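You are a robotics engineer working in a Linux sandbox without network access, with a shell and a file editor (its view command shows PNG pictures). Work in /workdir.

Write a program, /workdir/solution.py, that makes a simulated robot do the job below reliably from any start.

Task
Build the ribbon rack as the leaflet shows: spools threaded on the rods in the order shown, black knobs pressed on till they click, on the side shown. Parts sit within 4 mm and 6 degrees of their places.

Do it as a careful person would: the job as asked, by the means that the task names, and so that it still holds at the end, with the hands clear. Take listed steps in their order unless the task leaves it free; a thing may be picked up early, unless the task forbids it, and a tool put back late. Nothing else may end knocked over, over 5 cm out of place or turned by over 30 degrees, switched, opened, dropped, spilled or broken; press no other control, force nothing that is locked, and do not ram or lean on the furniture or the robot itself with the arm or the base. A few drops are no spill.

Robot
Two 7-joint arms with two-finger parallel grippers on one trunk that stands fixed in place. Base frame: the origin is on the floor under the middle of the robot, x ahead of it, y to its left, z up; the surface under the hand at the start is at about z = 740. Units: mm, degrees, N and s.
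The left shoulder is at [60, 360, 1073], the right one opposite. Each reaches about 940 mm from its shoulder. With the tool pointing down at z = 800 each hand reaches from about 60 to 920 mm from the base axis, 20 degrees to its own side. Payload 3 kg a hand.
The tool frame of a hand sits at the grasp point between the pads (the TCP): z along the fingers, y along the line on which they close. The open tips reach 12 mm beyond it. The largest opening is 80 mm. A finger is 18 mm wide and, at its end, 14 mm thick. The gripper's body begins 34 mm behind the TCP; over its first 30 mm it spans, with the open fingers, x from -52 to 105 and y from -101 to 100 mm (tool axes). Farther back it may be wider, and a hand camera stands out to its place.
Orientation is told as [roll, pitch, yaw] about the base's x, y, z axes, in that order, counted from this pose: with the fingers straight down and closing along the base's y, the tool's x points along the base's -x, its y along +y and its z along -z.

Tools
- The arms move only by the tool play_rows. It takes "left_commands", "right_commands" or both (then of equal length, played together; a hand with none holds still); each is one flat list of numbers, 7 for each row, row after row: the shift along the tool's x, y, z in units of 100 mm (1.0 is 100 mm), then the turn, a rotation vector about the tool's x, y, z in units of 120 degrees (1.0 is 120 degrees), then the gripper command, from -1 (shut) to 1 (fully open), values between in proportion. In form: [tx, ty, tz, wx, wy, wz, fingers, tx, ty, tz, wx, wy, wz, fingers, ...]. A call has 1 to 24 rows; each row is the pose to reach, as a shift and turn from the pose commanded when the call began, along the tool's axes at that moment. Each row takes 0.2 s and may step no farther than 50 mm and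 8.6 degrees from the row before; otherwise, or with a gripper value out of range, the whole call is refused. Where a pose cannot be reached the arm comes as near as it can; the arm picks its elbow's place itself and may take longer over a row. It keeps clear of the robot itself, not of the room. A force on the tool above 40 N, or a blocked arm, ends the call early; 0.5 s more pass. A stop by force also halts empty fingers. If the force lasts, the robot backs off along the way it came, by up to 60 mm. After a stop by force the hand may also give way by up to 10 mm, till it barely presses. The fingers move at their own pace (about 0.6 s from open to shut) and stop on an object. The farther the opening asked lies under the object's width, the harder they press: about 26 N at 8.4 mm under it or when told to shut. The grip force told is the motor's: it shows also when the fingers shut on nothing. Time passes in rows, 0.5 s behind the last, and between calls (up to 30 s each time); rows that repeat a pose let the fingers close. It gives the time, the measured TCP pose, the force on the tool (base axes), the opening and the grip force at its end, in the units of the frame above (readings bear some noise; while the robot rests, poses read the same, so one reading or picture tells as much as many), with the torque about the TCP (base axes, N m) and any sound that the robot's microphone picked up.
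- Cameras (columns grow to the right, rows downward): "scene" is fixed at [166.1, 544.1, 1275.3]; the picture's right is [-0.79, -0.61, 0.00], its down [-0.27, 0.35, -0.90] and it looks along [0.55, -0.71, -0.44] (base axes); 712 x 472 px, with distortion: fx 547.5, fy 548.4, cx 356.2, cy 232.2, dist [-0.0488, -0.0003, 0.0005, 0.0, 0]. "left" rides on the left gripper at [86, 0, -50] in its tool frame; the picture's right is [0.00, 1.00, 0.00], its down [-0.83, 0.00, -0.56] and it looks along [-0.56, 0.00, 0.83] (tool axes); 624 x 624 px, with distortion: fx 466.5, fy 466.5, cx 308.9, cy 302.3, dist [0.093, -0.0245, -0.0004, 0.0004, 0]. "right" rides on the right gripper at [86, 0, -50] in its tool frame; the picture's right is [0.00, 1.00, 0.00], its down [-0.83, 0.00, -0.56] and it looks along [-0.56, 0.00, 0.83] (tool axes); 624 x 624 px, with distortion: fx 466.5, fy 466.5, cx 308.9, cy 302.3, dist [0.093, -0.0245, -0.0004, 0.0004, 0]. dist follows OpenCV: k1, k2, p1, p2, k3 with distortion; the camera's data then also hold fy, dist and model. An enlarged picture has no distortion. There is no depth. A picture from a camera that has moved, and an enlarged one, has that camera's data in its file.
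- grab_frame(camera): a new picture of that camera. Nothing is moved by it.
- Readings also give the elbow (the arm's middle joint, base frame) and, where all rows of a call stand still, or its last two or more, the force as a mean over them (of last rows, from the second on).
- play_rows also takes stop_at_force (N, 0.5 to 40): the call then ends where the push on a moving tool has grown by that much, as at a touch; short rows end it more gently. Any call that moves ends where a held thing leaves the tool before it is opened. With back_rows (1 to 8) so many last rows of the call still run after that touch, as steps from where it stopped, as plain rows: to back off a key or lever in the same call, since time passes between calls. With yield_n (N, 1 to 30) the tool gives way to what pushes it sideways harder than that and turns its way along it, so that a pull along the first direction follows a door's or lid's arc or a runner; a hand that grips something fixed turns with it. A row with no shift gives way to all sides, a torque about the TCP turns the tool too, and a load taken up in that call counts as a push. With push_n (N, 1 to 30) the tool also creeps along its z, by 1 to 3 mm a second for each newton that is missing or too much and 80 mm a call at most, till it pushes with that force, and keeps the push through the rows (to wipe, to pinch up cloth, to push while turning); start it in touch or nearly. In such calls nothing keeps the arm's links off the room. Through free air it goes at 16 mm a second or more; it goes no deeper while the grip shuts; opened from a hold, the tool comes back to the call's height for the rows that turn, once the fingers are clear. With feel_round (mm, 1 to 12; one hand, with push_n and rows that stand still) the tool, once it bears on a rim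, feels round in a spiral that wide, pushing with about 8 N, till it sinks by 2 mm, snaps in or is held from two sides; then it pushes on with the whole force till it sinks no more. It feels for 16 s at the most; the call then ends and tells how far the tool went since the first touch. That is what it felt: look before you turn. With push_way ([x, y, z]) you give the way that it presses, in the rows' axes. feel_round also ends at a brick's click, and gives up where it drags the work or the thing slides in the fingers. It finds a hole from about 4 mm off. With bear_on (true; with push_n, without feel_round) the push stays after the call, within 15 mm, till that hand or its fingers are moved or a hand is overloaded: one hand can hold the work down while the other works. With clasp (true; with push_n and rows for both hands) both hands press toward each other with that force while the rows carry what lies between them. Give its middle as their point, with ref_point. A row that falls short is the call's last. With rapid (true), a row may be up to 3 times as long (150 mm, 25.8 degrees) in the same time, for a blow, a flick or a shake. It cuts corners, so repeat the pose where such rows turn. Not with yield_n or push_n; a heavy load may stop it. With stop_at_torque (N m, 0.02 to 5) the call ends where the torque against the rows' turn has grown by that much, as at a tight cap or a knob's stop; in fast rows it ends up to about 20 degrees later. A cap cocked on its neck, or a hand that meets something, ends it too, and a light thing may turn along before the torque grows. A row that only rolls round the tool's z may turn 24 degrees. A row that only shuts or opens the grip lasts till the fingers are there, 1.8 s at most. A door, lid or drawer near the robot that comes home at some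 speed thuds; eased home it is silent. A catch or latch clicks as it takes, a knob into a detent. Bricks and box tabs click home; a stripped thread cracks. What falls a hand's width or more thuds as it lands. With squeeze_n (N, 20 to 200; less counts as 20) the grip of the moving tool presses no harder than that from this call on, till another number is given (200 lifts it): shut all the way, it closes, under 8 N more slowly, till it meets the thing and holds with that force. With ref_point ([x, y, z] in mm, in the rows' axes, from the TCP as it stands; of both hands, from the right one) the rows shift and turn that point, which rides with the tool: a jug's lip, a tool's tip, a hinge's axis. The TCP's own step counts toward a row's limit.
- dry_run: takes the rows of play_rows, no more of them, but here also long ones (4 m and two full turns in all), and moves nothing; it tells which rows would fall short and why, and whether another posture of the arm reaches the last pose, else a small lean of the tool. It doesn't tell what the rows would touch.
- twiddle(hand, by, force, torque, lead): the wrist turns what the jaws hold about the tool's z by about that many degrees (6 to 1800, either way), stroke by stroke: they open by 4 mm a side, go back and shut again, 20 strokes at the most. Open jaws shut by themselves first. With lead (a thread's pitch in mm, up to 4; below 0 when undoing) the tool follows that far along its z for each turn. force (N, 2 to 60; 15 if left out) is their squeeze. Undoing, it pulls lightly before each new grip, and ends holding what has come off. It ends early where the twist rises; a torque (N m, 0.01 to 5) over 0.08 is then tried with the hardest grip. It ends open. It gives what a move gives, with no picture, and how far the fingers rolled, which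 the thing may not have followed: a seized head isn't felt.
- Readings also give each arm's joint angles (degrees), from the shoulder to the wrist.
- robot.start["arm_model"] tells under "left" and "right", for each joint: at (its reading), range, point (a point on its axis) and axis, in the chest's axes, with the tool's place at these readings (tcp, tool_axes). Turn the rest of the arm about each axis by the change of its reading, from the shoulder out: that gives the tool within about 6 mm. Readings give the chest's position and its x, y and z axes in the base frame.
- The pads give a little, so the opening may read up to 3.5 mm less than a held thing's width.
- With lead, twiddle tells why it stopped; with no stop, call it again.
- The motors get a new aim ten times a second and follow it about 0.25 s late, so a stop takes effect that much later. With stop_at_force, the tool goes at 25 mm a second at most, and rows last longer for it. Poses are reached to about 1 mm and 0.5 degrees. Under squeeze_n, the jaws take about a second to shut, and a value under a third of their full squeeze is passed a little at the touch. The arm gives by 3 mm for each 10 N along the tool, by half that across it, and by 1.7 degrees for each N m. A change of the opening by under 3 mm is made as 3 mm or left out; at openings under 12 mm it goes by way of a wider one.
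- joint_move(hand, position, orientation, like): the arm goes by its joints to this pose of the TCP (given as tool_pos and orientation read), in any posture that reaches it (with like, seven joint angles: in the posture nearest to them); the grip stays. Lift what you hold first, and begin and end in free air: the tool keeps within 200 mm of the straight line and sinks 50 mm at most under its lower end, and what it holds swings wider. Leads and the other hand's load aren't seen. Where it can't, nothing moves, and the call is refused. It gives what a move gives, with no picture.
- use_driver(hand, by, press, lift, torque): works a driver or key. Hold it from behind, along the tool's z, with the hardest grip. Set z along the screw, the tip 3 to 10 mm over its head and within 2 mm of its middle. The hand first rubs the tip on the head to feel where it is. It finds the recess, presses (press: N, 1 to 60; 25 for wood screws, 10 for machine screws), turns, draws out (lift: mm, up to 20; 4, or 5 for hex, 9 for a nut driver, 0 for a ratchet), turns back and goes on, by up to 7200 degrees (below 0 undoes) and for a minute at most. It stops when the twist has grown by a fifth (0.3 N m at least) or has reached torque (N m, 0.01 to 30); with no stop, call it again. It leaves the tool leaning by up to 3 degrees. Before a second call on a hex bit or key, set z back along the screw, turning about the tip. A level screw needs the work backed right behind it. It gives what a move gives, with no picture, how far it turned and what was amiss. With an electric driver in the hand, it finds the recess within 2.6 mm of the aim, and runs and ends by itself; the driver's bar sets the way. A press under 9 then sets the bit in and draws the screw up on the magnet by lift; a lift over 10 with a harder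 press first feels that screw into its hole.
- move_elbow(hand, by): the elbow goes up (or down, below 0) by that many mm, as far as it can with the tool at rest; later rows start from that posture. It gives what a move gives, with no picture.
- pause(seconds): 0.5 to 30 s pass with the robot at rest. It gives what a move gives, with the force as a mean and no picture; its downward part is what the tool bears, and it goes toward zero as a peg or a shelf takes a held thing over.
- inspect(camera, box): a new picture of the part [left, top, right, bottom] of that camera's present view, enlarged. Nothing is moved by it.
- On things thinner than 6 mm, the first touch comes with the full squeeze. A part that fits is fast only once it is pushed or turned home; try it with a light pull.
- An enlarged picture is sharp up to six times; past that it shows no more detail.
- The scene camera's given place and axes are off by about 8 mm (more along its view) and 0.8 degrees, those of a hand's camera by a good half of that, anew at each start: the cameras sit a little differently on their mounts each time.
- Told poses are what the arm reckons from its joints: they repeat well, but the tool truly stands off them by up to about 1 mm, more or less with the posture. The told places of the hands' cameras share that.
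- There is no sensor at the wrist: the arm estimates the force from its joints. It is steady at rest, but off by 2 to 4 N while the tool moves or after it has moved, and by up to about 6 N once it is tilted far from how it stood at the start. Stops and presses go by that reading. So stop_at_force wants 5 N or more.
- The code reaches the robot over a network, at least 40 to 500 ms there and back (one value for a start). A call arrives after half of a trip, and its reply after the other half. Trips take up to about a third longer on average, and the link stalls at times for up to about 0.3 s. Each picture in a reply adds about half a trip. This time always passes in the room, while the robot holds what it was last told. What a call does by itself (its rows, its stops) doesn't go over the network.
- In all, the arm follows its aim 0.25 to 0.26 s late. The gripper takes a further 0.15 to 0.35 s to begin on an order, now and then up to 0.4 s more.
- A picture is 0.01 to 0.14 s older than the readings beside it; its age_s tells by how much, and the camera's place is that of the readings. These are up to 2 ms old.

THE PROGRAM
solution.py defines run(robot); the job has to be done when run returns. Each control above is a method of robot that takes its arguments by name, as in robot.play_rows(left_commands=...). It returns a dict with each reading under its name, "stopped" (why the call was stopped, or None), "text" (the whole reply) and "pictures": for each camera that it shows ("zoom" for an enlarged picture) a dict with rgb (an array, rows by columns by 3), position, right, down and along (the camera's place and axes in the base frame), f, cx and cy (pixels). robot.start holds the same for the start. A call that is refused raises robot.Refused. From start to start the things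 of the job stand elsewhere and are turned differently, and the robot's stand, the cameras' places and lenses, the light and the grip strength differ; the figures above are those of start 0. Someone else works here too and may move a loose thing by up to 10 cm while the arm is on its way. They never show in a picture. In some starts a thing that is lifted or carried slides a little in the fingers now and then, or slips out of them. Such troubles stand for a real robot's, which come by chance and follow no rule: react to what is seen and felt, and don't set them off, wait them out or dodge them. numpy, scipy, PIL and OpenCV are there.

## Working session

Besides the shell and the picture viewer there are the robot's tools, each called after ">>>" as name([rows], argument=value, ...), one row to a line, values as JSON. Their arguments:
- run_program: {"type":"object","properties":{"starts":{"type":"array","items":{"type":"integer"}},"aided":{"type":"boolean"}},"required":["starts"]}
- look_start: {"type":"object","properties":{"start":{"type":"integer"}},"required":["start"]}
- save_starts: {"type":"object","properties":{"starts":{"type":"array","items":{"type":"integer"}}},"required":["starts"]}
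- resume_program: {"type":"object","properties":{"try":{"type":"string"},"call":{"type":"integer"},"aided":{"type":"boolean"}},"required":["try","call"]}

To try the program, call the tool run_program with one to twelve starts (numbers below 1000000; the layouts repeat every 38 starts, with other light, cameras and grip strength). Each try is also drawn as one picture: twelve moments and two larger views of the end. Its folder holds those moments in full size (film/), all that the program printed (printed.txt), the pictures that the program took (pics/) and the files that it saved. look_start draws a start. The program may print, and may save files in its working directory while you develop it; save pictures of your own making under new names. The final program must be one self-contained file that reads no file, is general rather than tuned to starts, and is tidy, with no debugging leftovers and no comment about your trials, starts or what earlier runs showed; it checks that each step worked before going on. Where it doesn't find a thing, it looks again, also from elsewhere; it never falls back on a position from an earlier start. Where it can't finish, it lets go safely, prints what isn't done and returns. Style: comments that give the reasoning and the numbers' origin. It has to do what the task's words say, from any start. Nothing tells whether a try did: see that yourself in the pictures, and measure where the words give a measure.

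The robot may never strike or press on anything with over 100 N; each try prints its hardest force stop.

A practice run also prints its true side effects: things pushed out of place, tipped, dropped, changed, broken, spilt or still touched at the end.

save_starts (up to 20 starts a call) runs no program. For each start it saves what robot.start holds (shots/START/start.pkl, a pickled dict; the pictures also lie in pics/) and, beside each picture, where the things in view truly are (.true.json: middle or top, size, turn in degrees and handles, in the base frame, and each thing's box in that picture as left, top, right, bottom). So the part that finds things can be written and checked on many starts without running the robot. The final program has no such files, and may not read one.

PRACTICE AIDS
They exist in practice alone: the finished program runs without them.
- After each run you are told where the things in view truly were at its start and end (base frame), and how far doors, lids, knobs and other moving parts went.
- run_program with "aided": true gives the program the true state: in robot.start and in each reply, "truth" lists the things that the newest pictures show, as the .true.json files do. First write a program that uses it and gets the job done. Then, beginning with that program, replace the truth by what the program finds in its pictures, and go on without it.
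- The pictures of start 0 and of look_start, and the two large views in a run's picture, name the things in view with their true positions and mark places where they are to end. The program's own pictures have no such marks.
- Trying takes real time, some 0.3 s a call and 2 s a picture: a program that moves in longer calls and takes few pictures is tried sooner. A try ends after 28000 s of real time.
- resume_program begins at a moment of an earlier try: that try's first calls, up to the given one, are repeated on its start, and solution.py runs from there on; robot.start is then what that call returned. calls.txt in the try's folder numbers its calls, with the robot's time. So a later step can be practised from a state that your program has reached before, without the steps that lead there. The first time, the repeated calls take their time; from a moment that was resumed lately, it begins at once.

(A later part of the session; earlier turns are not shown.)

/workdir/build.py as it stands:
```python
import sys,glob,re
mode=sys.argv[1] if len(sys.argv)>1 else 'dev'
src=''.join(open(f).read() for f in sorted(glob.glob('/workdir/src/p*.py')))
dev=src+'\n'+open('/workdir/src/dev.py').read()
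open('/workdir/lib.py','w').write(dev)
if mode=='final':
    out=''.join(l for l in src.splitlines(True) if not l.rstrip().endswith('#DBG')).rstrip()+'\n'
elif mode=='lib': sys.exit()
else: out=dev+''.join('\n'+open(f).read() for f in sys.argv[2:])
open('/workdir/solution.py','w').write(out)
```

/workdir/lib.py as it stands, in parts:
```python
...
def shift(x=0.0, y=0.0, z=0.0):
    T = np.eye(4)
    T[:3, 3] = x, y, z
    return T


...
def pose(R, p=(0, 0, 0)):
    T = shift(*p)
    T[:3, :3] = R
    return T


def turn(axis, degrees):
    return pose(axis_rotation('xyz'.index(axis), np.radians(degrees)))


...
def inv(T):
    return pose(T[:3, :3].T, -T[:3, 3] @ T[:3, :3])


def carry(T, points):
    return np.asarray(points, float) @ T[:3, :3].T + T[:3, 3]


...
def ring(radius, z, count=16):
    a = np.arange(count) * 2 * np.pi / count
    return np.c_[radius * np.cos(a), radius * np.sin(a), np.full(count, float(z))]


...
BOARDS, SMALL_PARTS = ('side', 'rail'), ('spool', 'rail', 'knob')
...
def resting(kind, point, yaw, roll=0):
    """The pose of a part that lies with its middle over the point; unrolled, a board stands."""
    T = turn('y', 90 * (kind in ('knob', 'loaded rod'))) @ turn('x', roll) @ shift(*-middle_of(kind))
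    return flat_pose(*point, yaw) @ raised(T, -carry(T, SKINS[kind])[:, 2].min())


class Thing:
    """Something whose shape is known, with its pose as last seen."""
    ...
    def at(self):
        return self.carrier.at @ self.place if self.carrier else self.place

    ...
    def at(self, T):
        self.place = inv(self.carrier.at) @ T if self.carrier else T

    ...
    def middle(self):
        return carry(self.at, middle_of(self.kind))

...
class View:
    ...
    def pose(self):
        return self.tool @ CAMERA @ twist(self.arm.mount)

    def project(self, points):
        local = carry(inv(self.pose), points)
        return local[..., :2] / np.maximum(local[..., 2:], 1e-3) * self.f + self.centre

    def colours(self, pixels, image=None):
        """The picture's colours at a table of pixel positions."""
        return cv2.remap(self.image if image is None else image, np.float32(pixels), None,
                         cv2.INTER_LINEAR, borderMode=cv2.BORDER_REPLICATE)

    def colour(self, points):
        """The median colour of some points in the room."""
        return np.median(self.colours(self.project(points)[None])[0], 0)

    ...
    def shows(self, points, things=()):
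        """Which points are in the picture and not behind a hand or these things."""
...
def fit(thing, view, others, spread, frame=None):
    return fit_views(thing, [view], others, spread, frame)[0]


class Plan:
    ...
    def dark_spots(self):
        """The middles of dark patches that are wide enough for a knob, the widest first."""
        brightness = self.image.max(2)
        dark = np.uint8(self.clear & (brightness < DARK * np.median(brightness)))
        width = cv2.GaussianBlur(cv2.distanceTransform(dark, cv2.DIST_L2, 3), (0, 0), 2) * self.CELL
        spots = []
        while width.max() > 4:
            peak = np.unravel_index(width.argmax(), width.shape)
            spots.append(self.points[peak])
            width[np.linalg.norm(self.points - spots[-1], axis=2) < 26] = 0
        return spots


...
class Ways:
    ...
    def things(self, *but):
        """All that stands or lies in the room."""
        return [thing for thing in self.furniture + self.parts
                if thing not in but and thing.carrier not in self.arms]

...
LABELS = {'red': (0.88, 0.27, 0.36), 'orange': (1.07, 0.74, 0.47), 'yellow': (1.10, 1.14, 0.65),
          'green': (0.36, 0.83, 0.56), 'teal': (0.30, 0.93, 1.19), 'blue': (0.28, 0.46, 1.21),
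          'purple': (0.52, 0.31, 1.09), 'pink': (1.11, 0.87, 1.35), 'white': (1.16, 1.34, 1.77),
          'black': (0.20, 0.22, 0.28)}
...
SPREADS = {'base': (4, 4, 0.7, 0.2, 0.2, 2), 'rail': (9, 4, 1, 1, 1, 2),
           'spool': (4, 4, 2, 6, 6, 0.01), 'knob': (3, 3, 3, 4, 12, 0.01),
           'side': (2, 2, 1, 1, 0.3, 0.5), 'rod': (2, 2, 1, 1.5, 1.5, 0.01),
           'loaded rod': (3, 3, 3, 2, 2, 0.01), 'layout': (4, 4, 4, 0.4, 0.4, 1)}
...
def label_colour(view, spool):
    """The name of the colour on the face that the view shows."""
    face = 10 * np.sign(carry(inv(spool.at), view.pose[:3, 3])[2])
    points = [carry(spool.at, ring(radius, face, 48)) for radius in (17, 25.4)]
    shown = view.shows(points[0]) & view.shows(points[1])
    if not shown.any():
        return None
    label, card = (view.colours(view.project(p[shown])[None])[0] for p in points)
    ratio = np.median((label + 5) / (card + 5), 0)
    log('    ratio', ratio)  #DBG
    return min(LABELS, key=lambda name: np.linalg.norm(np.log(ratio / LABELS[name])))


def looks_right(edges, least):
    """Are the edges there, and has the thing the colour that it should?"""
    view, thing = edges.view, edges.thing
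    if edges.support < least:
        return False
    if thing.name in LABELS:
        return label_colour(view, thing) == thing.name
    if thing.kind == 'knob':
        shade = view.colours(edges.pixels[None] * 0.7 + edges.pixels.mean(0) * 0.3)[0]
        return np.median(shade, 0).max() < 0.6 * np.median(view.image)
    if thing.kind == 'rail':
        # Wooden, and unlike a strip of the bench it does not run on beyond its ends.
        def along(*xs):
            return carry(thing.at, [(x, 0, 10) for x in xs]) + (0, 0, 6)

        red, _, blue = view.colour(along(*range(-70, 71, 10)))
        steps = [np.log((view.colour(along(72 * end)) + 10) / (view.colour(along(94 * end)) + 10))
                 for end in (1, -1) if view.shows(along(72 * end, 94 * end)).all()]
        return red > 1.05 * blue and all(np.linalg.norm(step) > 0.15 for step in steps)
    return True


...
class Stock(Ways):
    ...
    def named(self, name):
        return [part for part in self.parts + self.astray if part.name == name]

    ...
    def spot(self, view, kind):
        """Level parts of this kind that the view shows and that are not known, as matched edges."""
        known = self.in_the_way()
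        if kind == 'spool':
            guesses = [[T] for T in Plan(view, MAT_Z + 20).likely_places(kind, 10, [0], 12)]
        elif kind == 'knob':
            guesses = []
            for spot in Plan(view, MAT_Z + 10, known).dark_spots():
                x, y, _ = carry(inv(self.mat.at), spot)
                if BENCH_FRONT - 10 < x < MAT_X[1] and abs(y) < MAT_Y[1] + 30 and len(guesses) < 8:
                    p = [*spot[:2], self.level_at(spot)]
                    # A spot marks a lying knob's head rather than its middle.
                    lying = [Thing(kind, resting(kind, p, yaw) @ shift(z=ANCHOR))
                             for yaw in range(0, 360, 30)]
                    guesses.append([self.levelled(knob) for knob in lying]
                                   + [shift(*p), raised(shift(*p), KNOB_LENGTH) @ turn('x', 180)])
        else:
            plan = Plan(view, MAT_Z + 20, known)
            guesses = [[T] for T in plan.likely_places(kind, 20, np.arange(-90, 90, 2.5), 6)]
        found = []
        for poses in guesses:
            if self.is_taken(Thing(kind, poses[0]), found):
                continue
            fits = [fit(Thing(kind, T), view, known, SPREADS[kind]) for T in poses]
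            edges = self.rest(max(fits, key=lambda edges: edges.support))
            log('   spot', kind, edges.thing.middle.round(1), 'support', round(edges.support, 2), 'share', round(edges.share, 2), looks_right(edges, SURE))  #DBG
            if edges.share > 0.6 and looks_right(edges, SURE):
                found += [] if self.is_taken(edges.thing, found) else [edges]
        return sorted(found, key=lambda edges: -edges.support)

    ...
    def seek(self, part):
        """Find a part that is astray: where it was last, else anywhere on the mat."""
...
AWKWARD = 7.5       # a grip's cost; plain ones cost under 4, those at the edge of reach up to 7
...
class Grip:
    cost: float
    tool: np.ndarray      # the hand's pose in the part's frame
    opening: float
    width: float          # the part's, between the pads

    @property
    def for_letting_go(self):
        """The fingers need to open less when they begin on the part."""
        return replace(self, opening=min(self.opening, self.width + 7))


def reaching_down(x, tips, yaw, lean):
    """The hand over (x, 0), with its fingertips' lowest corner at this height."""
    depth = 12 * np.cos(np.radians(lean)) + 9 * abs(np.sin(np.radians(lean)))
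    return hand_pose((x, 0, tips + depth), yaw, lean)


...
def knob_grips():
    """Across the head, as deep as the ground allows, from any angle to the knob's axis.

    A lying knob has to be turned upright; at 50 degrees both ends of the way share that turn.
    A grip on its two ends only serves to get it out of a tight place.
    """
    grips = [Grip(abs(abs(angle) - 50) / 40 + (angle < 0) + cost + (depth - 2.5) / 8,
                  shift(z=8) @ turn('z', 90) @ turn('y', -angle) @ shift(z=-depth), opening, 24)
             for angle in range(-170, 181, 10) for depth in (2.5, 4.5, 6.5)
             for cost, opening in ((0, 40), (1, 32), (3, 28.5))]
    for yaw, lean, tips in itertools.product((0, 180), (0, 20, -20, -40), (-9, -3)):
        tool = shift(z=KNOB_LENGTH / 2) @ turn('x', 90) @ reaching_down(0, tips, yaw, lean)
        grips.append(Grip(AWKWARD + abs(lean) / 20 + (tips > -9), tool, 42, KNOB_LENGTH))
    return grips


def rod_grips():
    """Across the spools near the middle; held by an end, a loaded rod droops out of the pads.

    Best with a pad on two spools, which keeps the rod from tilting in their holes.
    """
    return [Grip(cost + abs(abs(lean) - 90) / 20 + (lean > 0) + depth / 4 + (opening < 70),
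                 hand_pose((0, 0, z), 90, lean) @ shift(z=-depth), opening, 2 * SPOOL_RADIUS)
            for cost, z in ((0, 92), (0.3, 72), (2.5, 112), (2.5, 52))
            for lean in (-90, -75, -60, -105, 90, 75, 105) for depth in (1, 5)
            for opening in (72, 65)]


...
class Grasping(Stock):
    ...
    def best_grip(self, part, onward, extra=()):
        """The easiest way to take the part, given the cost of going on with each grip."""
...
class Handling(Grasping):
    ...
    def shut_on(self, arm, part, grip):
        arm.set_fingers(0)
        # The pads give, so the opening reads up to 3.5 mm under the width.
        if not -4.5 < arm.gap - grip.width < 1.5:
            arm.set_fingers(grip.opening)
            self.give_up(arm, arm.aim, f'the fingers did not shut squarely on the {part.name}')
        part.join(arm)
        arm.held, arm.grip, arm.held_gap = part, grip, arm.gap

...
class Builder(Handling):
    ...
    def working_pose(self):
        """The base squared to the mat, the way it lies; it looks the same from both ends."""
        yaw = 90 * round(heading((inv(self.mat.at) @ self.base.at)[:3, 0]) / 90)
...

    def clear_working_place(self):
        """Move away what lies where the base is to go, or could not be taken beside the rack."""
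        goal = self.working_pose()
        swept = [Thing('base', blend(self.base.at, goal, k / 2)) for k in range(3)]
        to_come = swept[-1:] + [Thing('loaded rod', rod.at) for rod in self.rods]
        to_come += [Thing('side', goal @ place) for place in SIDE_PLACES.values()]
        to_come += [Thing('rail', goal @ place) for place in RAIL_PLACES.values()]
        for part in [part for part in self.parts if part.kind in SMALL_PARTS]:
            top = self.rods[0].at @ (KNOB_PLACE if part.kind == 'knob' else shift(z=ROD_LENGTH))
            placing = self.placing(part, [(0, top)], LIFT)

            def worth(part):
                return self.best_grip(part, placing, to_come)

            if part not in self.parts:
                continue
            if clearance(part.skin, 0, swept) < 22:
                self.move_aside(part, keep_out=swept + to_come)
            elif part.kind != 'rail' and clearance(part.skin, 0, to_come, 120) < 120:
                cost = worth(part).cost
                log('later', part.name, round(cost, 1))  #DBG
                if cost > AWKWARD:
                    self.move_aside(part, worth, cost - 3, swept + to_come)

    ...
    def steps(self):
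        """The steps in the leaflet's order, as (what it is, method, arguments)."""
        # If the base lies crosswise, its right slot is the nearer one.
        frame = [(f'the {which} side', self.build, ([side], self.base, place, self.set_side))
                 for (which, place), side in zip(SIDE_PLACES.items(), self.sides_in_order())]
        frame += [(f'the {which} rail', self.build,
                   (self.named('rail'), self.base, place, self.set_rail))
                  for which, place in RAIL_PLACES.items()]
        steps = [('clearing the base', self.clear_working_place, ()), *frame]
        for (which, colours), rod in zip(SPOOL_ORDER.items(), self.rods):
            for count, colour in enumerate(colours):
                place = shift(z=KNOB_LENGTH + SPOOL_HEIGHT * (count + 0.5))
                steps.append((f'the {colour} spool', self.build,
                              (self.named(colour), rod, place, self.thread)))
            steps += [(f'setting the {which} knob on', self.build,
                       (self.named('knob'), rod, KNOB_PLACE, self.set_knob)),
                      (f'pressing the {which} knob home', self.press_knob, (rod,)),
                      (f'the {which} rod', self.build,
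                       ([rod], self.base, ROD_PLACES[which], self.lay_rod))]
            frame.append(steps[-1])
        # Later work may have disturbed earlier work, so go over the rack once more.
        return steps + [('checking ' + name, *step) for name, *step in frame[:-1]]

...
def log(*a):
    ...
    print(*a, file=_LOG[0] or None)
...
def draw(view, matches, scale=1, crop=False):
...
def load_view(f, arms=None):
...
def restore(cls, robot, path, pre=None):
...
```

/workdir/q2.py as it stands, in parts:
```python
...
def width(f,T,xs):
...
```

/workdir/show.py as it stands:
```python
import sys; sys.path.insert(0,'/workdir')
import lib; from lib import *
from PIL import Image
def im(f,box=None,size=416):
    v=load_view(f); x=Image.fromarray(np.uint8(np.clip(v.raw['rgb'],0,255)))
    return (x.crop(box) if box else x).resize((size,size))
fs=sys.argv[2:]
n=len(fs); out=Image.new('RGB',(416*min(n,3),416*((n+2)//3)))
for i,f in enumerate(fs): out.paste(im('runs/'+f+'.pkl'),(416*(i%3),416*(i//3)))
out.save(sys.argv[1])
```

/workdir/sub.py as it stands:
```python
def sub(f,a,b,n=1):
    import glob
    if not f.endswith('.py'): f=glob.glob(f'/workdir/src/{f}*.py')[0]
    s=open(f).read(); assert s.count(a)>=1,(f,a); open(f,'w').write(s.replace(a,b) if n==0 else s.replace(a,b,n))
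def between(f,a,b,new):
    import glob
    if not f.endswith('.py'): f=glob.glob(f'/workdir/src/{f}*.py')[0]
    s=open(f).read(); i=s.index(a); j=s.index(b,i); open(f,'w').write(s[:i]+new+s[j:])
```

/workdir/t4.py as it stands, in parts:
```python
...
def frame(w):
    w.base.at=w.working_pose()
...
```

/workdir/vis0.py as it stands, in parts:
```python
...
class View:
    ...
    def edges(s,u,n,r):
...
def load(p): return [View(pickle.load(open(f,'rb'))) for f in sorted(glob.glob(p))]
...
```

```bash
cd /workdir && cat > c2.py <<'EOF'
import sys,glob,pickle; import lib; from lib import *
out=[]
for f in sorted(glob.glob('runs/040_start*/v*.pkl'))+sorted(glob.glob('runs/025_start*/v*.pkl')):
    if 'start4/' in f and int(f[-7:-4])>110: continue
    v=load_view(f); tr=[t for t in v.raw['truth'] or [] if 'spool' in t['name']]
    for t in tr:
        c=np.array(t['centre'],float)
        if min(t['tilt'],180-t['tilt'])>2 or any(np.hypot(*(np.array(u['centre'])-c)[:2])<20 and u['centre'][2]>c[2]+5 for u in tr) or v.pose[2,3]<c[2]+40: continue
        s=Thing('spool',shift(*c))
        if not v.shows(carry(s.at,ring(28,10))).all(): continue
        e=fit(s,v,[],(1.5,1.5,1,1,1,0.01))
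        if e.support<0.8: continue
        l,k=(np.median(v.colours(v.project(carry(s.at,ring(r,10,48)))[None])[0],0) for r in (17,25.4))
        out.append((t['name'].split()[1],l,k,f))
pickle.dump(out,open('v/cols.pkl','wb')); print(len(out))
EOF
sleep 200; cat /tmp/bash_jobs.1000/9a1b44adb247/stdout | tail -2; timeout 370 python c2.py
```

```text
['6', '0.68'] 57 1:(-164,27)x2 (-227,38)x2 | 10:(-160,29)x3 (-202,-207)x4 | 11:(-190,-52)x2 (-203,-308)x4 | 12:(-125,-83)x3 (-224,-231)x3 | 2:(-195,14)x2 (-255,45)x2 | 3:(-238,-98)x1 (-243,-144)x1 | 4:(-262,-146)x2 (-210,9)x2 | 5:(-157,-14)x2 (-226,-194)x4 | 6:(-228,-46)x2 (-167,-71)x1 | 7:(-235,-43)x2 (-277,53)x2 | 8:(-245,-160)x3 (-246,-34)x2 | 9:(-216,-170)x4 (-201,-8)x2
['3', '0.68'] 59 1:(-164,27)x2 (-227,39)x2 | 10:(-160,29)x3 (-202,-207)x4 | 11:(-190,-52)x2 (-203,-308)x4 | 12:(-125,-83)x3 (-224,-231)x4 | 2:(-195,14)x2 (-255,45)x1 | 3:(-243,-144)x2 (-238,-98)x1 | 4:(-262,-146)x2 (-210,9)x2 | 5:(-226,-194)x5 (-157,-14)x2 | 6:(-228,-46)x2 (-166,-71)x1 | 7:(-235,-41)x2 (-277,53)x2 | 8:(-245,-160)x3 (-246,-34)x2 | 9:(-216,-170)x4 (-201,-8)x2
1591
```

```bash
cd /workdir && cat > /tmp/e8.py <<'EOF'
from sub import *
sub('p6',"shift(z=ANCHOR)","shift(z=4)")
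sub('p6',"# A spot marks a lying knob's head rather than its middle.","# A spot lies nearer to a lying knob's head than to its flange.")
sub('p4',"DARK * np","0.68 * np")
EOF
python /tmp/e8.py; python build.py lib; grep -n "ANCHOR\|DARK" src/*.py; cat > c3.py <<'EOF'
import pickle,collections; from lib import *
D=pickle.load(open('v/cols.pkl','rb'))
N=np.array([d[0] for d in D]); L=np.array([d[1] for d in D]); K=np.array([d[2] for d in D])
print('card max pct',np.percentile(K.max(1),[1,10,50,90,99,100]))
names=list(LABELS)
def report(tag,dist):
    o=np.argsort(dist,1); got=np.array(names)[o[:,0]]; idx=np.array([names.index(n) for n in N])
    own=dist[np.arange(len(N)),idx]; d2=dist.copy(); d2[np.arange(len(N)),idx]=9; m=d2.min(1)-own
    print(tag,'wrong',collections.Counter((a,b) for a,b in zip(N.tolist(),got.tolist()) if a!=b),'margin pct',np.percentile(m,[0.5,2,10,50]))
    return m
R=np.array([LABELS[n] for n in names])
report('ratio',np.linalg.norm(np.log(((L+5)/(K+5))[:,None]/R),axis=2))
for nm in ('white','pink','yellow'):
    i=np.flatnonzero(N==nm); i=i[np.argsort(K[i].sum(1))]
    print(nm,[(K[j].round().astype(int).tolist(),L[j].round().astype(int).tolist()) for j in i[[0,len(i)//2,-8,-3,-1]]])
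for top in (235,245,255):
    P=np.minimum((K[:,None]+5)*R,top+5)
    report(f'clip{top}',np.linalg.norm(np.log(np.minimum(L[:,None]+5,top+5)/P),axis=2))
EOF
python c3.py
```

```text
card max pct [112.6  150.35 184.31 216.99 251.79 254.5 ]
ratio wrong Counter({('white', 'pink'): 3, ('orange', 'red'): 1}) margin pct [0.11 0.23 0.44 0.54]
white [([102, 80, 51], [130, 125, 111]), ([173, 151, 109], [203, 203, 193]), ([227, 203, 166], [254, 254, 252]), ([244, 221, 186], [254, 254, 252]), ([254, 241, 206], [254, 254, 254])]
pink [([104, 81, 52], [132, 66, 80]), ([186, 154, 112], [215, 133, 161]), ([210, 180, 137], [235, 156, 183]), ([230, 202, 158], [248, 173, 199]), ([234, 210, 175], [249, 187, 210])]
yellow [([132, 105, 75], [162, 136, 48]), ([184, 153, 109], [205, 177, 66]), ([231, 203, 157], [254, 231, 101]), ([237, 211, 170], [254, 238, 109]), ([243, 217, 174], [254, 244, 114])]
clip235 wrong Counter({('orange', 'red'): 1}) margin pct [0.17 0.26 0.43 0.54]
clip245 wrong Counter({('orange', 'red'): 1}) margin pct [0.16 0.27 0.43 0.54]
clip255 wrong Counter({('orange', 'red'): 1}) margin pct [0.14 0.25 0.44 0.54]
```

```bash
cd /workdir && cat > /tmp/e9.py <<'EOF'
from sub import *
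between('p6',"    label, card = (view.colours(view.project(p[shown])","def looks_right(",'''    label, card = (view.colour(p[shown]) + 5 for p in points)
    log('    ratio', label / card)  #DBG
    # A bright picture clips, so colours are only compared up to 245.
    return min(LABELS, key=lambda name: np.linalg.norm(
        np.log(np.minimum(label, 245) / np.minimum(card * LABELS[name], 245))))


''')
sub('p7',"""    width: float          # the part's, between the pads
""","""    width: float          # the part's, between the pads
    give: float = 4.5     # the pads give, so the opening may read that much under the width
""")
sub('p7',"""        # The pads give, so the opening reads up to 3.5 mm under the width.
        if not -4.5 < arm.gap""","""        if not -grip.give < arm.gap""")
between('p7',"    for yaw, lean, tips in itertools.product((0, 180), (0, 20, -20, -40), (-9, -3)):","def rod_grips",'''    for (yaw, z, width), sign, half, lean, tips in itertools.product(
            ((0, 16, 32), (22, 16, 38), (45, 16, 38), (67, 7.5, 26)), (1, -1), (0, 180),
            (0, 20, -20, 40, -40), (-9, -3)):
        tool = shift(z=z) @ turn('x', 90) @ reaching_down(0, tips, sign * yaw + half, lean)
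        cost = AWKWARD + abs(lean) / 20 + (tips > -9) + (yaw > 0)
        grips += [Grip(cost, tool, width + 9, width, 10)] if yaw or sign > 0 else []
    return grips


''')
sub('p7',"""    A grip on its two ends only serves to get it out of a tight place.""",
"""    Grips on its two ends or over its corners only serve to get it out of a tight place.""")
sub('p8',"""        goal = self.working_pose()
        swept = [""","""        for part in list(self.astray):
            self.seek(part)
        goal = self.working_pose()
        swept = [""")
sub('p8',"""        steps = [('clearing the base', self.clear_working_place, ()), *frame]
""","""        # Once the sides have left their stands, parts that were hemmed in can be moved too.
        clearing = ('making room', self.clear_working_place, ())
        steps = [clearing, *frame[:2], clearing, *frame[2:]]
""")
sub('p8',"""        for part in [part for part in self.parts if part.kind in SMALL_PARTS]:
""","""        for part in [part for part in self.parts if part.kind in SMALL_PARTS]:
""")
EOF
python /tmp/e9.py; python build.py lib; cat > /tmp/d7.py <<'EOF'
import sys,time; sys.path.insert(0,'/workdir')
import lib; from lib import *
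lib.log=lambda *a:None
for d,st,xy,yaw in (('040_start12',0,None,0),('040_start12',3,(-166,-37),220),('040_start12',17,(-166,-37),220),('040_start5',17,(-166,-10.6),7)):
    w=restore(Builder,None,f'runs/{d}/state_{st}.pkl')
    ks=[p for p in w.named('knob') if p in w.parts]; p=min(ks,key=lambda p:np.linalg.norm(carry(inv(w.mat.at),p.middle)))
    if xy: p.at=w.mat.at@resting('knob',(*xy,0),yaw)
    t=time.time(); c=w.best_grip(p,lambda a,g:0); print(d,st,carry(inv(w.mat.at),p.middle),c.cost,c.grip and (c.grip.width,(c.at@c.grip.tool)[:3,2]),round(time.time()-t,1))
EOF
python /tmp/d7.py; grep -n "TROUBLE" -B7 runs/040_start10/log.txt | grep -v "ratio\|spot\|rows\|swing" | cut -c1-170 | head -14
```

```text
040_start12 0 [-124.66  -83.46   12.  ] 9.873508200818758 (26, array([ 0.,  0., -1.])) 5.3
040_start12 3 [-166.  -37.   12.] inf None 6.8
040_start12 17 [-166.  -37.   12.] inf None 7.0
040_start5 17 [-166.   -10.6   12. ] inf None 6.6
521-   confirm blue support 0.98 share 1.0 True moved [ 0.8  0.1  0.1  0.  -0.1  3.2] at [838.2 269.8 759.1]
527:TROUBLE the rail is not where it was
--
573-   confirm teal support 0.95 share 0.97 True moved [ 0.1  0.1  0.  -0.  -0.   0. ] at [ 857.  -249.1  759. ]
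580:TROUBLE the rail is not where it was
```

```bash
cd /workdir && python - <<'EOF'
from sub import *
sub('p7',"(0, 20, -20, 40, -40), (-9, -3)):\n        tool = shift(z=z)","(0, 20, -20, 40, -40, -55, -68), (-9, -3)):\n        tool = shift(z=z)")
EOF
python build.py lib; python /tmp/d7.py; for s in 10 12 5; do grep -B16 "TROUBLE the rail is not where" runs/040_start$s/log.txt | grep "view v\|confirm rail\|^pick\|found rail" | cut -c1-130; done
```

```text
040_start12 0 [-124.66  -83.46   12.  ] 9.873508200818758 (26, array([ 0.,  0., -1.])) 5.4
040_start12 3 [-166.  -37.   12.] 14.637552816987697 (38, array([ 0.82, -0.07, -0.57])) 7.6
040_start12 17 [-166.  -37.   12.] inf None 7.8
040_start5 17 [-166.   -10.6   12. ] 13.926610524458678 (26, array([ 0.79, -0.21, -0.57])) 7.2
pick rail left cost 5.1 [-12.   0.  17.   0. 154.   0.] 28 tool z [ 0.44 -0.02 -0.9 ] t 247.6
  view v036 call 130 seen-aim [-0.9   0.31 -0.29] [ 0.02 -0.03 -0.22]
   confirm rail support 0.98 share 1.0 False moved [ 0.1 -0.4  0.  -0.  -0.1 -0. ] at [800.6 198.3 759. ]
  view v040 call 143 seen-aim [-0.27 -0.02  0.14] [-0.03  0.17  0.01]
   confirm rail support 1.0 share 1.0 False moved [-0.3  0.4  0.  -0.  -0.   0.2] at [ 800.  -180.6  759. ]
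  view v026 call 86 seen-aim [-0.14  0.02 -0.04] [0.1  0.03 0.09]
   confirm rail support 0.96 share 1.0 True moved [ 0.4  1.2  0.  -0.   0.   0.2] at [ 750.3 -178.4  759. ]
  view v027 call 88 seen-aim [-0.22 -0.52 -0.29] [ 0.1  -0.02 -0.08]
   confirm rail support 0.99 share 1.0 False moved [ 0.3 -0.   0.   0.  -0.1  0.1] at [ 750.6 -178.4  759. ]
  view v037 call 126 seen-aim [-0.19 -0.78  0.18] [-0.15  0.02  0.14]
   confirm rail support 0.97 share 1.0 True moved [-0.2  0.7  0.   0.  -0.   0.1] at [ 750.5 -178.4  759. ]
  view v038 call 128 seen-aim [-0.58 -0.43  0.02] [-0.12 -0.    0.  ]
   confirm rail support 0.99 share 1.0 False moved [ 0.   0.2  0.   0.  -0.   0. ] at [ 750.6 -178.3  759.1]
  view v027 call 85 seen-aim [-1.28 -0.02 -0.44] [-0.02 -0.13 -0.24]
   confirm rail support 1.0 share 1.0 False moved [-0.  -0.3 -0.   0.   0.1 -0.1] at [ 806. -225.  759.]
```

```bash
cd /workdir && grep "spot rail" runs/040_*/log.txt runs/025_*/log.txt | awk '/False/' | sed 's/.*runs\///; s/\/log.txt:   spot rail//' | awk '{for(i=1;i<=NF;i++) if($i=="support" && $(i+1)>0.84 && $(i+3)>0.5) print}' | sort | uniq | cut -c1-90 | head -14; echo; grep -h "confirm.*False" runs/040_*/log.txt | awk '{for(i=1;i<=NF;i++) if($i=="support" && $(i+1)>0.7 && $(i+3)>0.3) print $2}' | sort | uniq -c; cat > /tmp/d8.py <<'EOF'
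import sys; sys.path.insert(0,'/workdir')
import lib; from lib import *
for f,p in (('040_start10/v036',(800.6,198.3)),('040_start10/v040',(800,-180.6)),('040_start12/v027',(750.6,-178.4)),('040_start5/v027',(806,-225))):
    v=load_view(f'runs/{f}.pkl'); t=Thing('rail',resting('rail',(*p,749),2*np.sign(-p[1]))); e=fit(t,v,[],SPREADS['rail'])
    along=lambda *xs: carry(t.at,[(x,0,10) for x in xs])+(0,0,6)
    print(f,round(e.support,2),v.colour(along(*range(-70,71,10))),[(v.colour(along(72*s)),v.colour(along(94*s))) for s in (1,-1) if v.shows(along(72*s,94*s)).all()])
EOF
python /tmp/d8.py | sed 's/array//g; s/, dtype=float32//g'
```

```text
040_start10 [ 800.  -180.6  759. ] support 1.0 share 1.0 False
040_start10 [ 800.1 -180.6  759. ] support 1.0 share 1.0 False
040_start10 [800.6 198.3 759. ] support 0.98 share 1.0 False
040_start12 [ 750.6 -178.3  759.1] support 0.99 share 1.0 False
040_start12 [ 750.6 -178.4  759.1] support 0.98 share 1.0 False
040_start12 [ 750.6 -178.7  759. ] support 0.99 share 1.0 False
040_start12 [ 750.7 -178.7  759. ] support 0.98 share 1.0 False
040_start5 [ 805.4 -225.   759. ] support 0.97 share 1.0 False
040_start5 [ 806. -225.  759.] support 1.0 share 1.0 False
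040_start5 [ 806.5 -224.3  759. ] support 0.94 share 1.0 False
040_start7 [ 753.8 -177.8  759. ] support 0.91 share 1.0 False
040_start7 [ 753.9 -177.8  759. ] support 0.92 share 1.0 False
040_start7 [755.3 203.2 759. ] support 0.87 share 1.0 False

      1 black
      1 purple
      9 rail
      1 teal
      4 white
040_start10/v036 0.99 [87.66 55.64 36.58] [(([91.39, 58.86, 37.6 ]), ([65.31, 47.42, 28.01])), (([65.32, 41.04, 25.48]), ([67.25, 66.33, 60.04]))]
040_start10/v040 0.94 [89.77 58.29 37.86] [(([84.51, 56.04, 37.05]), ([64.81, 45.05, 24.4 ])), (([91.32, 59.8 , 39.46]), ([38.18, 38.28, 33.49]))]
040_start12/v027 0.99 [79.12 53.9  37.68] [(([80.72, 54.74, 39.28]), ([72.19, 54.94, 35.65])), (([45.31, 28.9 , 18.36]), ([18.48, 15.68, 12.69]))]
040_start5/v027 0.98 [72.59 44.93 31.55] [(([81.35, 50.86, 34.91]), ([82.84, 53.06, 37.93])), (([42.31, 27.03, 19.4 ]), ([30.54, 31.98, 36.07]))]
```

```bash
cd /workdir && python - <<'EOF'
from sub import *
sub('p6',"""        return red > 1.05 * blue and all(np.linalg.norm(step) > 0.15 for step in steps)
""","""        ends = edges.support > 0.86 or all(np.linalg.norm(step) > 0.15 for step in steps)
        return red > 1.05 * blue and ends
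""")
sub('p6',"        # Wooden, and unlike a strip of the bench it does not run on beyond its ends.\n","        # Wooden; and if its outline leaves doubt, it must not run on like a strip of the bench.\n")
EOF
grep -B1 "confirm \(black\|purple\|teal\).*False" runs/040_*/log.txt | grep -A1 ratio | grep -v "^--" | cut -c6-150; echo; grep -h "^FIT" runs/040_*/log.txt | awk '{print $2,$3}' | sort | uniq -c | tr '\n' ';'; grep -h "^FIT loaded\|^ROD left\|^TIP\|TROUBLE" runs/040_start5/log.txt | cut -c1-110 | head -12;  grep -h "^ONTO" runs/040_*/log.txt | awk '{n[$2=="knob"]++; if($NF>=5) m[$2=="knob"]++} END{print "spool tries",n[0],"miss",m[0],"knob tries",n[1],"miss",m[1]}'; grep -h "^TIP\|^SIDE\|^RAIL" runs/040_*/log.txt | awk '/TIP/{print} /SIDE|RAIL/{print $1,($NF<($1=="SIDE"?6:2.5))}' | sort | uniq -c | tr '\n' ';'; grep -c "^ROD left" runs/040_*/log.txt | cut -d: -f2 | tr '\n' ' '
```

```text
040_start10/log.txt-    ratio [0.71 1.03 1.12]
040_start10/log.txt:   confirm teal support 0.73 share 0.91 False moved [ 5.1  1.9  0.   0.  -0.1  0. ] at [ 861.7 -246.4  759.1]
040_start4/log.txt-    ratio [0.36 0.38 0.46]
040_start4/log.txt:   confirm black support 0.82 share 1.0 False moved [-3.  -2.4 -0.2  0.5 -0.7  0. ] at [813.  248.8 759. ]
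040_start6/log.txt-    ratio [1.14 1.18 1.1 ]
040_start6/log.txt:   confirm purple support 0.71 share 1.0 False moved [ 0.3  1.6 -4.8  7.5  3.7 -0. ] at [ 670.3 -328.8  754.2]

     30 loaded rod;     41 rail 1;      3 rail 2;      3 rail 3;     40 side 1;TROUBLE the rail is not where it was
TROUBLE the rail has slipped out of the right hand
TIP 7 y 1.0
ROD left 0 0.5 [ 26.   83.5 120. ] [ 0.  0. 75.]
FIT loaded rod 1 support 0.32 [-5.  -0.5 -0.3 -1.4 -1.  -0. ] False [('ibbon rod', [782.0, -20.0, 867.0], -179
FIT loaded rod 2 support 0.69 [-0.1 17.1 -2.9 -0.4  0.3 -0.1] False [('ibbon rod', [782.0, -20.0, 867.0], -179
FIT loaded rod 3 support 0.72 [-0.1 16.2 -2.6 -1.2  0.3  0.7] False [('ibbon rod', [782.0, -20.0, 867.0], -179
TROUBLE the loaded rod is not seen to have gone home
ROD left 0 0.1 [ 30.   83.5 111. ] [-1. -0. 75.]
FIT loaded rod 1 support 0.74 [ 1.2 -1.5  1.6 -0.5 -0.2 -0. ] True [('ibbon rod', [783.0, -24.0, 848.0], -179.
TROUBLE no grip takes the knob to its place
TROUBLE no grip takes the knob to its place
spool tries 104 miss  knob tries 25 miss 7
     19 RAIL 0;     23 RAIL 1;     24 SIDE 1;     18 TIP 7 y 1.0;0 2 2 1 2 2 0 2 2 2 2 2 
```

```bash
cd /workdir && for s in 2 3 4 5 6 7 8 9 10 11 12; do echo -n "$s: "; grep -h "^RAIL left\|WATCH\|^pick rail\|^FIT rail" runs/040_start$s/log.txt | awk '/^pick/{printf " | %s",$3} /^RAIL/{printf " %s%s=%s",$3,$4,$5} /WATCH/{printf " W"} /^FIT/{printf " F%s",$3}'; echo; done
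```

```text
2:  | right (0,0)=0.8 F1 | left (0,0)=0.5 F1 F1 F1
3:  | right (0,0)=0.2 F1 | left | left (0,0)=1.4 F1 F1 F1
4:  | right (0,0)=-0.0 F1 | left | left (0,0)=6.8 W (0,0)=0.4 F1
5:  | right | right | right (0,0)=0.5 F1 | left (0,0)=0.9 F1
6:  | right (0,0)=0.0 F1 | left (0,0)=0.9 F1 F1 F1
7:  | left (0,0)=1.3 F1 | right (0,0)=-0.1 F1 F1 F1
8:  | left (0,0)=0.7 F1 | right (0,0)=0.1 F1 F1 F1
9:  | left (0,0)=-0.3 F1 | right (0,0)=0.3 F1 F1 F1
10:  | left | right | left (0,0)=4.5 W (0,0)=4.2 (0,2)=0.0 F1 | right (0,0)=0.2 F1 F1 F1
11:  | right (0,0)=-0.5 F1 | left (0,0)=6.1 W (0,0)=0.4 F1 F1 F1
12:  | right | left (0,0)=1.1 F1 | right | right | right (0,0)=0.3 F1
```

```bash
cd /workdir && ls runs/040_start1 | grep -v "^v[0-9]" | tr '\n' ' '; grep "^RAIL left\|WATCH\|^pick\|^FIT\|TROUBLE\|CHECKP\|SLIDE\|^SIDE" runs/040_start1/log.txt | cut -c1-135 | sed -n '1,42p'; tail -3 runs/040_start1/log.txt | cut -c1-200
```

```text
log.txt pics printed.txt solution.py state_0.pkl state_1.pkl state_2.pkl state_3.pkl CHECKPOINT 0 call 28 t 49.1 clock 153
pick knob left cost 6.0 [ -0.  -5.  12. -98.  98.  45.] 40 tool z [ 0.61  0.2  -0.77] t 30.9
CHECKPOINT 1 call 51 t 122.5 clock 279
pick side right cost 0.0 [ 13.   0.  93.   0. 180.   0.] 34 tool z [ 0.  0. -1.] t 81.1
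SIDE left 6 0 0.8
SLIDE [ 1.9  0.5  1.3 -0.  -0.3 -0.5]
FIT side 1 support 0.76 [-0.4  0.1  0.6  0.9 -0.5  0.1] True [('rack side', [756.0, 107.0, 811.0], -90.0, 0), ('rack side', [709.0, -93
CHECKPOINT 2 call 79 t 176.9 clock 399
pick side left cost 0.0 [ 13.   0.  93.   0. 180.   0.] 34 tool z [ 0.  0. -1.] t 128.6
SIDE left 6 0 0.4
FIT side 1 support 0.65 [ 1.  -0.  -0.6  0.7 -0.2  0.1] True [('rack side', [708.0, 31.0, 815.0], -90.0, 0), ('rack side', [708.0, -94.
CHECKPOINT 3 call 105 t 226.6 clock 511
pick rail right cost 1.6 [-12.   0.  14.   0. 180.   0.] 28 tool z [-0. -0. -1.] t 181.4
RAIL left (0, 0) 6.1
RAIL left (0, 0) 5.8
RAIL left (0, 2) 5.8
RAIL left (0, -2) -3.8
FIT rail 1 support 0.37 [-2.2  0.4 -0.1  0.2  0.5 -0.6] True [('ross rail', [761.0, 159.0, 759.0], -2.0, 0), ('ross rail', [783.0, -52.
FIT rail 2 support 0.37 [ 2.4 -4.8  4.5  2.7  2.4 -2.4] False [('ross rail', [761.0, 159.0, 759.0], -2.0, 0), ('ross rail', [783.0, -52
FIT rail 3 support 0.34 [-11.1 -23.3   0.9  -5.8  -1.9   2.4] False [('ross rail', [761.0, 159.0, 759.0], -2.0, 0), ('ross rail', [783.
TROUBLE the rail is not seen to have gone home
pick rail left cost 3.5 [-12.   0.  16.   0. 166.   0.] 28 tool z [ 0.24 -0.01 -0.97] t 331.7
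RAIL left (0, 0) 18.5
RAIL left (0, 0) 12.5
RAIL left (0, 2) 8.8
RAIL left (0, -2) 9.4
RAIL left (2, 0) 9.1
RAIL left (-2, 0) 9.2
FIT rail 1 support 0.48 [  2.4  -2.1   3.3   0.2   0.8 179.3] False [('ross rail', [780.0, -31.0, 889.0], -90.0, 6), ('ross rail', [784
FIT rail 2 support 0.83 [  -0.6    0.8   13.1   -8.2   -3.3 -179.3] False [('ross rail', [780.0, -31.0, 889.0], -90.0, 6), ('ross rail'
FIT rail 3 support 0.54 [  -0.2    0.7   13.7   -8.2   -4.3 -179.4] False [('ross rail', [780.0, -31.0, 889.0], -90.0, 6), ('ross rail'
TROUBLE the rail is not seen to have gone home
pick rail left cost 1.7 [-12.   0.  16.   0. 166.   0.] 28 tool z [ 0.04 -0.34 -0.94] t 448.8
RAIL left (0, 0) 12.4
RAIL left (0, 0) 12.0
RAIL left (0, 2) 11.6
RAIL left (0, -2) 12.2
RAIL left (2, 0) 12.0
RAIL left (-2, 0) 11.9
FIT rail 1 support 0.37 [ -0.7  -3.2   3.4  -0.5   0.2 178.6] False [('ross rail', [781.0, -33.0, 888.0], -91.0, 7), ('ross rail', [784
FIT rail 2 support 0.82 [  -1.8   -2.    10.7   -7.6   -2.9 -178.9] False [('ross rail', [781.0, -33.0, 888.0], -91.0, 7), ('ross rail'
FIT rail 3 support 0.68 [  -1.9   -2.7   10.1   -7.3   -4.  -178.6] False [('ross rail', [781.0, -33.0, 888.0], -91.0, 7), ('ross rail'
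aside rail 0 inf
aside rail 10 inf
TROUBLE no grip takes the rail to its place
```

```bash
cd /workdir && awk '/^pick rail right/{f=1} f{print} /^FIT rail 1/{if(f) exit}' runs/040_start1/log.txt | grep "hold rail\|confirm rail\|WATCH\|RAIL\|view v\|FIT\|fingers" | cut -c1-105 | sed 's/seen-aim.*//' | tr '\n' ' ' | sed 's/  */ /g; s/ view /\n/g'; grep "^FIT rail 1" runs/040_start1/log.txt | head -1 | cut -c100-220; cat runs/040_start1/printed.txt | head; ls -la --time-style=full-iso runs/040_start1/log.txt runs/040_start2/log.txt runs/040_start12/log.txt | awk '{print $7,$9}'
```

```text
 fingers right 28 -> 28.1 grip 0.1 F [-0.7 -0.8 -2.3]
v031 call 111 confirm rail support 0.72 share 1.0 True moved [-7.5 -4. 0. -0.1 -0. 0.1] at [ 756.1 -223.9 759.
v032 call 113 confirm rail support 0.79 share 1.0 True moved [-2.9 0.2 0. 0.1 0. -0. ] at [ 753.2 -223.8 759. fingers right 0 -> 12.0 grip 26.6 F [-0.8 0.8 -2.8]
v033 call 117 hold rail support 0.78 share 0.63 moved [-0. 0.73 -0. -0.18 -0. -0.14]
v034 call 121 hold rail support 0.77 share 0.63 moved [-0. -0.24 0. -0.56 0. 0.51]
v035 call 123 hold rail support 0.75 share 0.63 moved [ 0. -0.19 -0. -0.29 0. 0.12] RAIL left (0, 0) 6.1
v036 call 128 hold rail support 0.76 share 0.63 moved [-0. -0.01 -0. -0.03 0. 0.01] RAIL left (0, 0) 5.8 RAIL left (0, 2) 5.8 RAIL left (0, -2) -3.8 fingers right 19 -> 19.0 grip 0.1 F [ 0.7 0.1 -1.2]
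v037 call 142 FIT rail 1 support 0.37 [-2.2 0.4 -0.1 0.2 0.5 -0.6] True [('ross rail', [761.0, 159.0, 759.0], -2.0, -2.0, 0), ('ross rail', [783.0, -52.0, 836.0], 89.0, 53)]
Trouble: the rail is not seen to have gone home.
Trouble: the rail is not seen to have gone home.
Trouble: the rail is not seen to have gone home.
Trouble: the rail is not where it was.
Trouble: no grip takes the rail to its place.
20:37:51.746320846 runs/040_start1/log.txt
19:59:40.094522974 runs/040_start12/log.txt
19:52:50.546206913 runs/040_start2/log.txt
```

```bash
cd /workdir && cat > /tmp/d9.py <<'EOF'
import sys; sys.path.insert(0,'/workdir')
import lib; from lib import *
from PIL import Image
w=restore(Builder,None,'runs/040_start1/state_3.pkl'); ims=[]
r=min(w.named('rail'),key=lambda p:p.middle[1]); print(r.middle)
for n,x in ((31,756.1),(32,753.2)):
    v=load_view(f'runs/040_start1/v{n:03d}.pkl'); print([(t['centre'],t['yaw']) for t in v.raw['truth'] if 'rail' in t['name']])
    t=Thing('rail',r.at); t.at=shift(*(np.array([x,-223.9,759])-t.middle))@t.at
    e=fit(t,v,w.things(r),(0.1,0.5,0.5,0.1,0.1,0.5)); ims.append(draw(v,[e]))
out=Image.new('RGB',(1248,624)); [out.paste(x,(624*i,0)) for i,x in enumerate(ims)]; out.resize((1000,500)).save('v/a.png')
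EOF
python /tmp/d9.py; grep "confirm rail\|found rail" runs/040_start1/log.txt | head -14 | cut -c1-110
```

```text
[ 763.38 -219.57  758.99]
[([761.0, 159.0, 759.0], -2.0), ([733.0, -226.0, 759.0], 3.0)]
[([761.0, 159.0, 759.0], -2.0), ([733.0, -226.0, 759.0], 3.0)]
   found rail [   4.  -190.3   10. ] x [1.   0.04 0.  ] z [-0.  0.  1.]
   found rail [  4.9 188.3  10. ] x [ 1.   -0.03 -0.  ] z [ 0. -0.  1.]
   confirm rail support 0.87 share 1.0 True moved [ 0.2 -1.  -0.  -0.   0.   0.2] at [ 763.5 -220.   759. ]
   confirm rail support 0.87 share 1.0 True moved [-0.2 -0.3 -0.  -0.   0.   0. ] at [760.  159.3 759. ]
   confirm rail support 0.87 share 1.0 True moved [ 0.  -0.  -0.   0.   0.   0.2] at [ 763.6 -220.   759. ]
   confirm rail support 0.85 share 1.0 True moved [-0.  -0.4  0.   0.   0.   0.3] at [760. 159. 759.]
   confirm rail support 0.9 share 1.0 True moved [-0.2  0.4 -0.  -0.   0.  -0.4] at [ 763.4 -219.6  759. ]
   confirm rail support 0.72 share 1.0 True moved [-7.5 -4.   0.  -0.1 -0.   0.1] at [ 756.1 -223.9  759. ]
   confirm rail support 0.79 share 1.0 True moved [-2.9  0.2  0.   0.1  0.  -0. ] at [ 753.2 -223.8  759. ]
   found rail [  27.1 -140.7  145.5] x [ 0.01 -1.   -0.02] z [-0.99 -0.01 -0.14]
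   confirm rail support 0.93 share 1.0 True moved [ 0.7  0.4  0.  -0.   0.  -0.2] at [760.6 159.3 759. ]
   confirm rail support 0.9 share 1.0 True moved [ 0.2 -0.1 -0.   0.  -0.1 -0. ] at [760.8 159.3 759. ]
   found rail [ 23.2  -1.5 139.5] x [ 0.    0.99 -0.1 ] z [-0.04  0.1   0.99]
   confirm rail support 0.72 share 1.0 True moved [ 0.1 -0.3  0.1 -0.7 -0.  -0. ] at [780.4 -30.  888.5]
```

View /workdir/v/a.png

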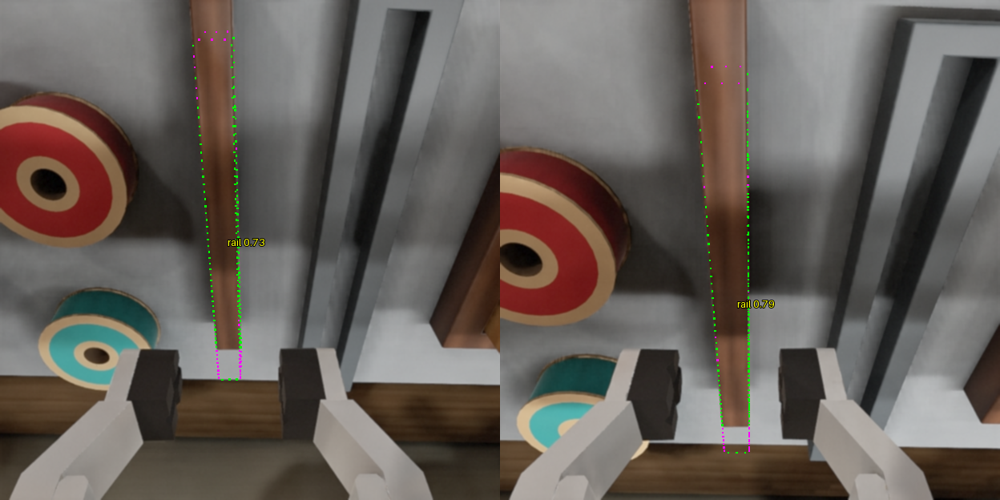

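```bash
cd /workdir && grep -h "hold rail" runs/040_start[2-9]/log.txt runs/040_start1[0-2]/log.txt | awk '{print $4}' | sort -n | awk '{a[NR]=$1} END{for(i=1;i<=NR;i+=6) printf "%s ",a[i]; print ""}'; grep -h "confirm rail.*share 1.0 True" runs/040_start[2-9]/log.txt runs/040_start1[0-2]/log.txt | awk '{print $4}' | sort -n | awk '{a[NR]=$1} END{for(i=1;i<=NR;i+=8) printf "%s ",a[i]; print ""}'; awk '/^TROUBLE the rail is not seen/{c++} c==1{print} /^pick rail left/{if(c) exit}' runs/040_start1/log.txt | grep "hunt\|view v\|found" | sed 's/np.float[0-9]*//g; s/np.//g; s/seen-aim.*//' | cut -c1-150 | head; tail -2 runs/040_start1/log.txt | cut -c1-100; python show.py v/a.png 040_start1/v033 040_start1/v040 040_start1/v041
```

```text
0.5 0.68 0.77 0.81 0.85 0.87 0.88 0.9 0.93 0.96 0.98 0.99 1.0 
0.72 0.83 0.86 0.89 0.9 0.91 0.91 0.92 0.93 0.93 0.94 0.96 0.97 0.98 0.99 
  view v040 call 153 
  view v041 call 156 
  view v042 call 159 
   hunt rail [785. -24. 876.] z [-0.03  0.01  1.  ] 0.44 [((0.41), (0.8), False), ((0.45), (0.75), False), ((0.46), (0.73), False)] False
   hunt rail [ 786. -169.  894.] z [-0.99 -0.01 -0.14] 0.72 [((0.51), (0.33), False), ((0.73), (0.46), True), ((0.84), (0.53), True)] False
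   found rail [  27.1 -140.7  145.5] x [ 0.01 -1.   -0.02] z [-0.99 -0.01 -0.14]
aside rail 10 inf
TROUBLE no grip takes the rail to its place
```

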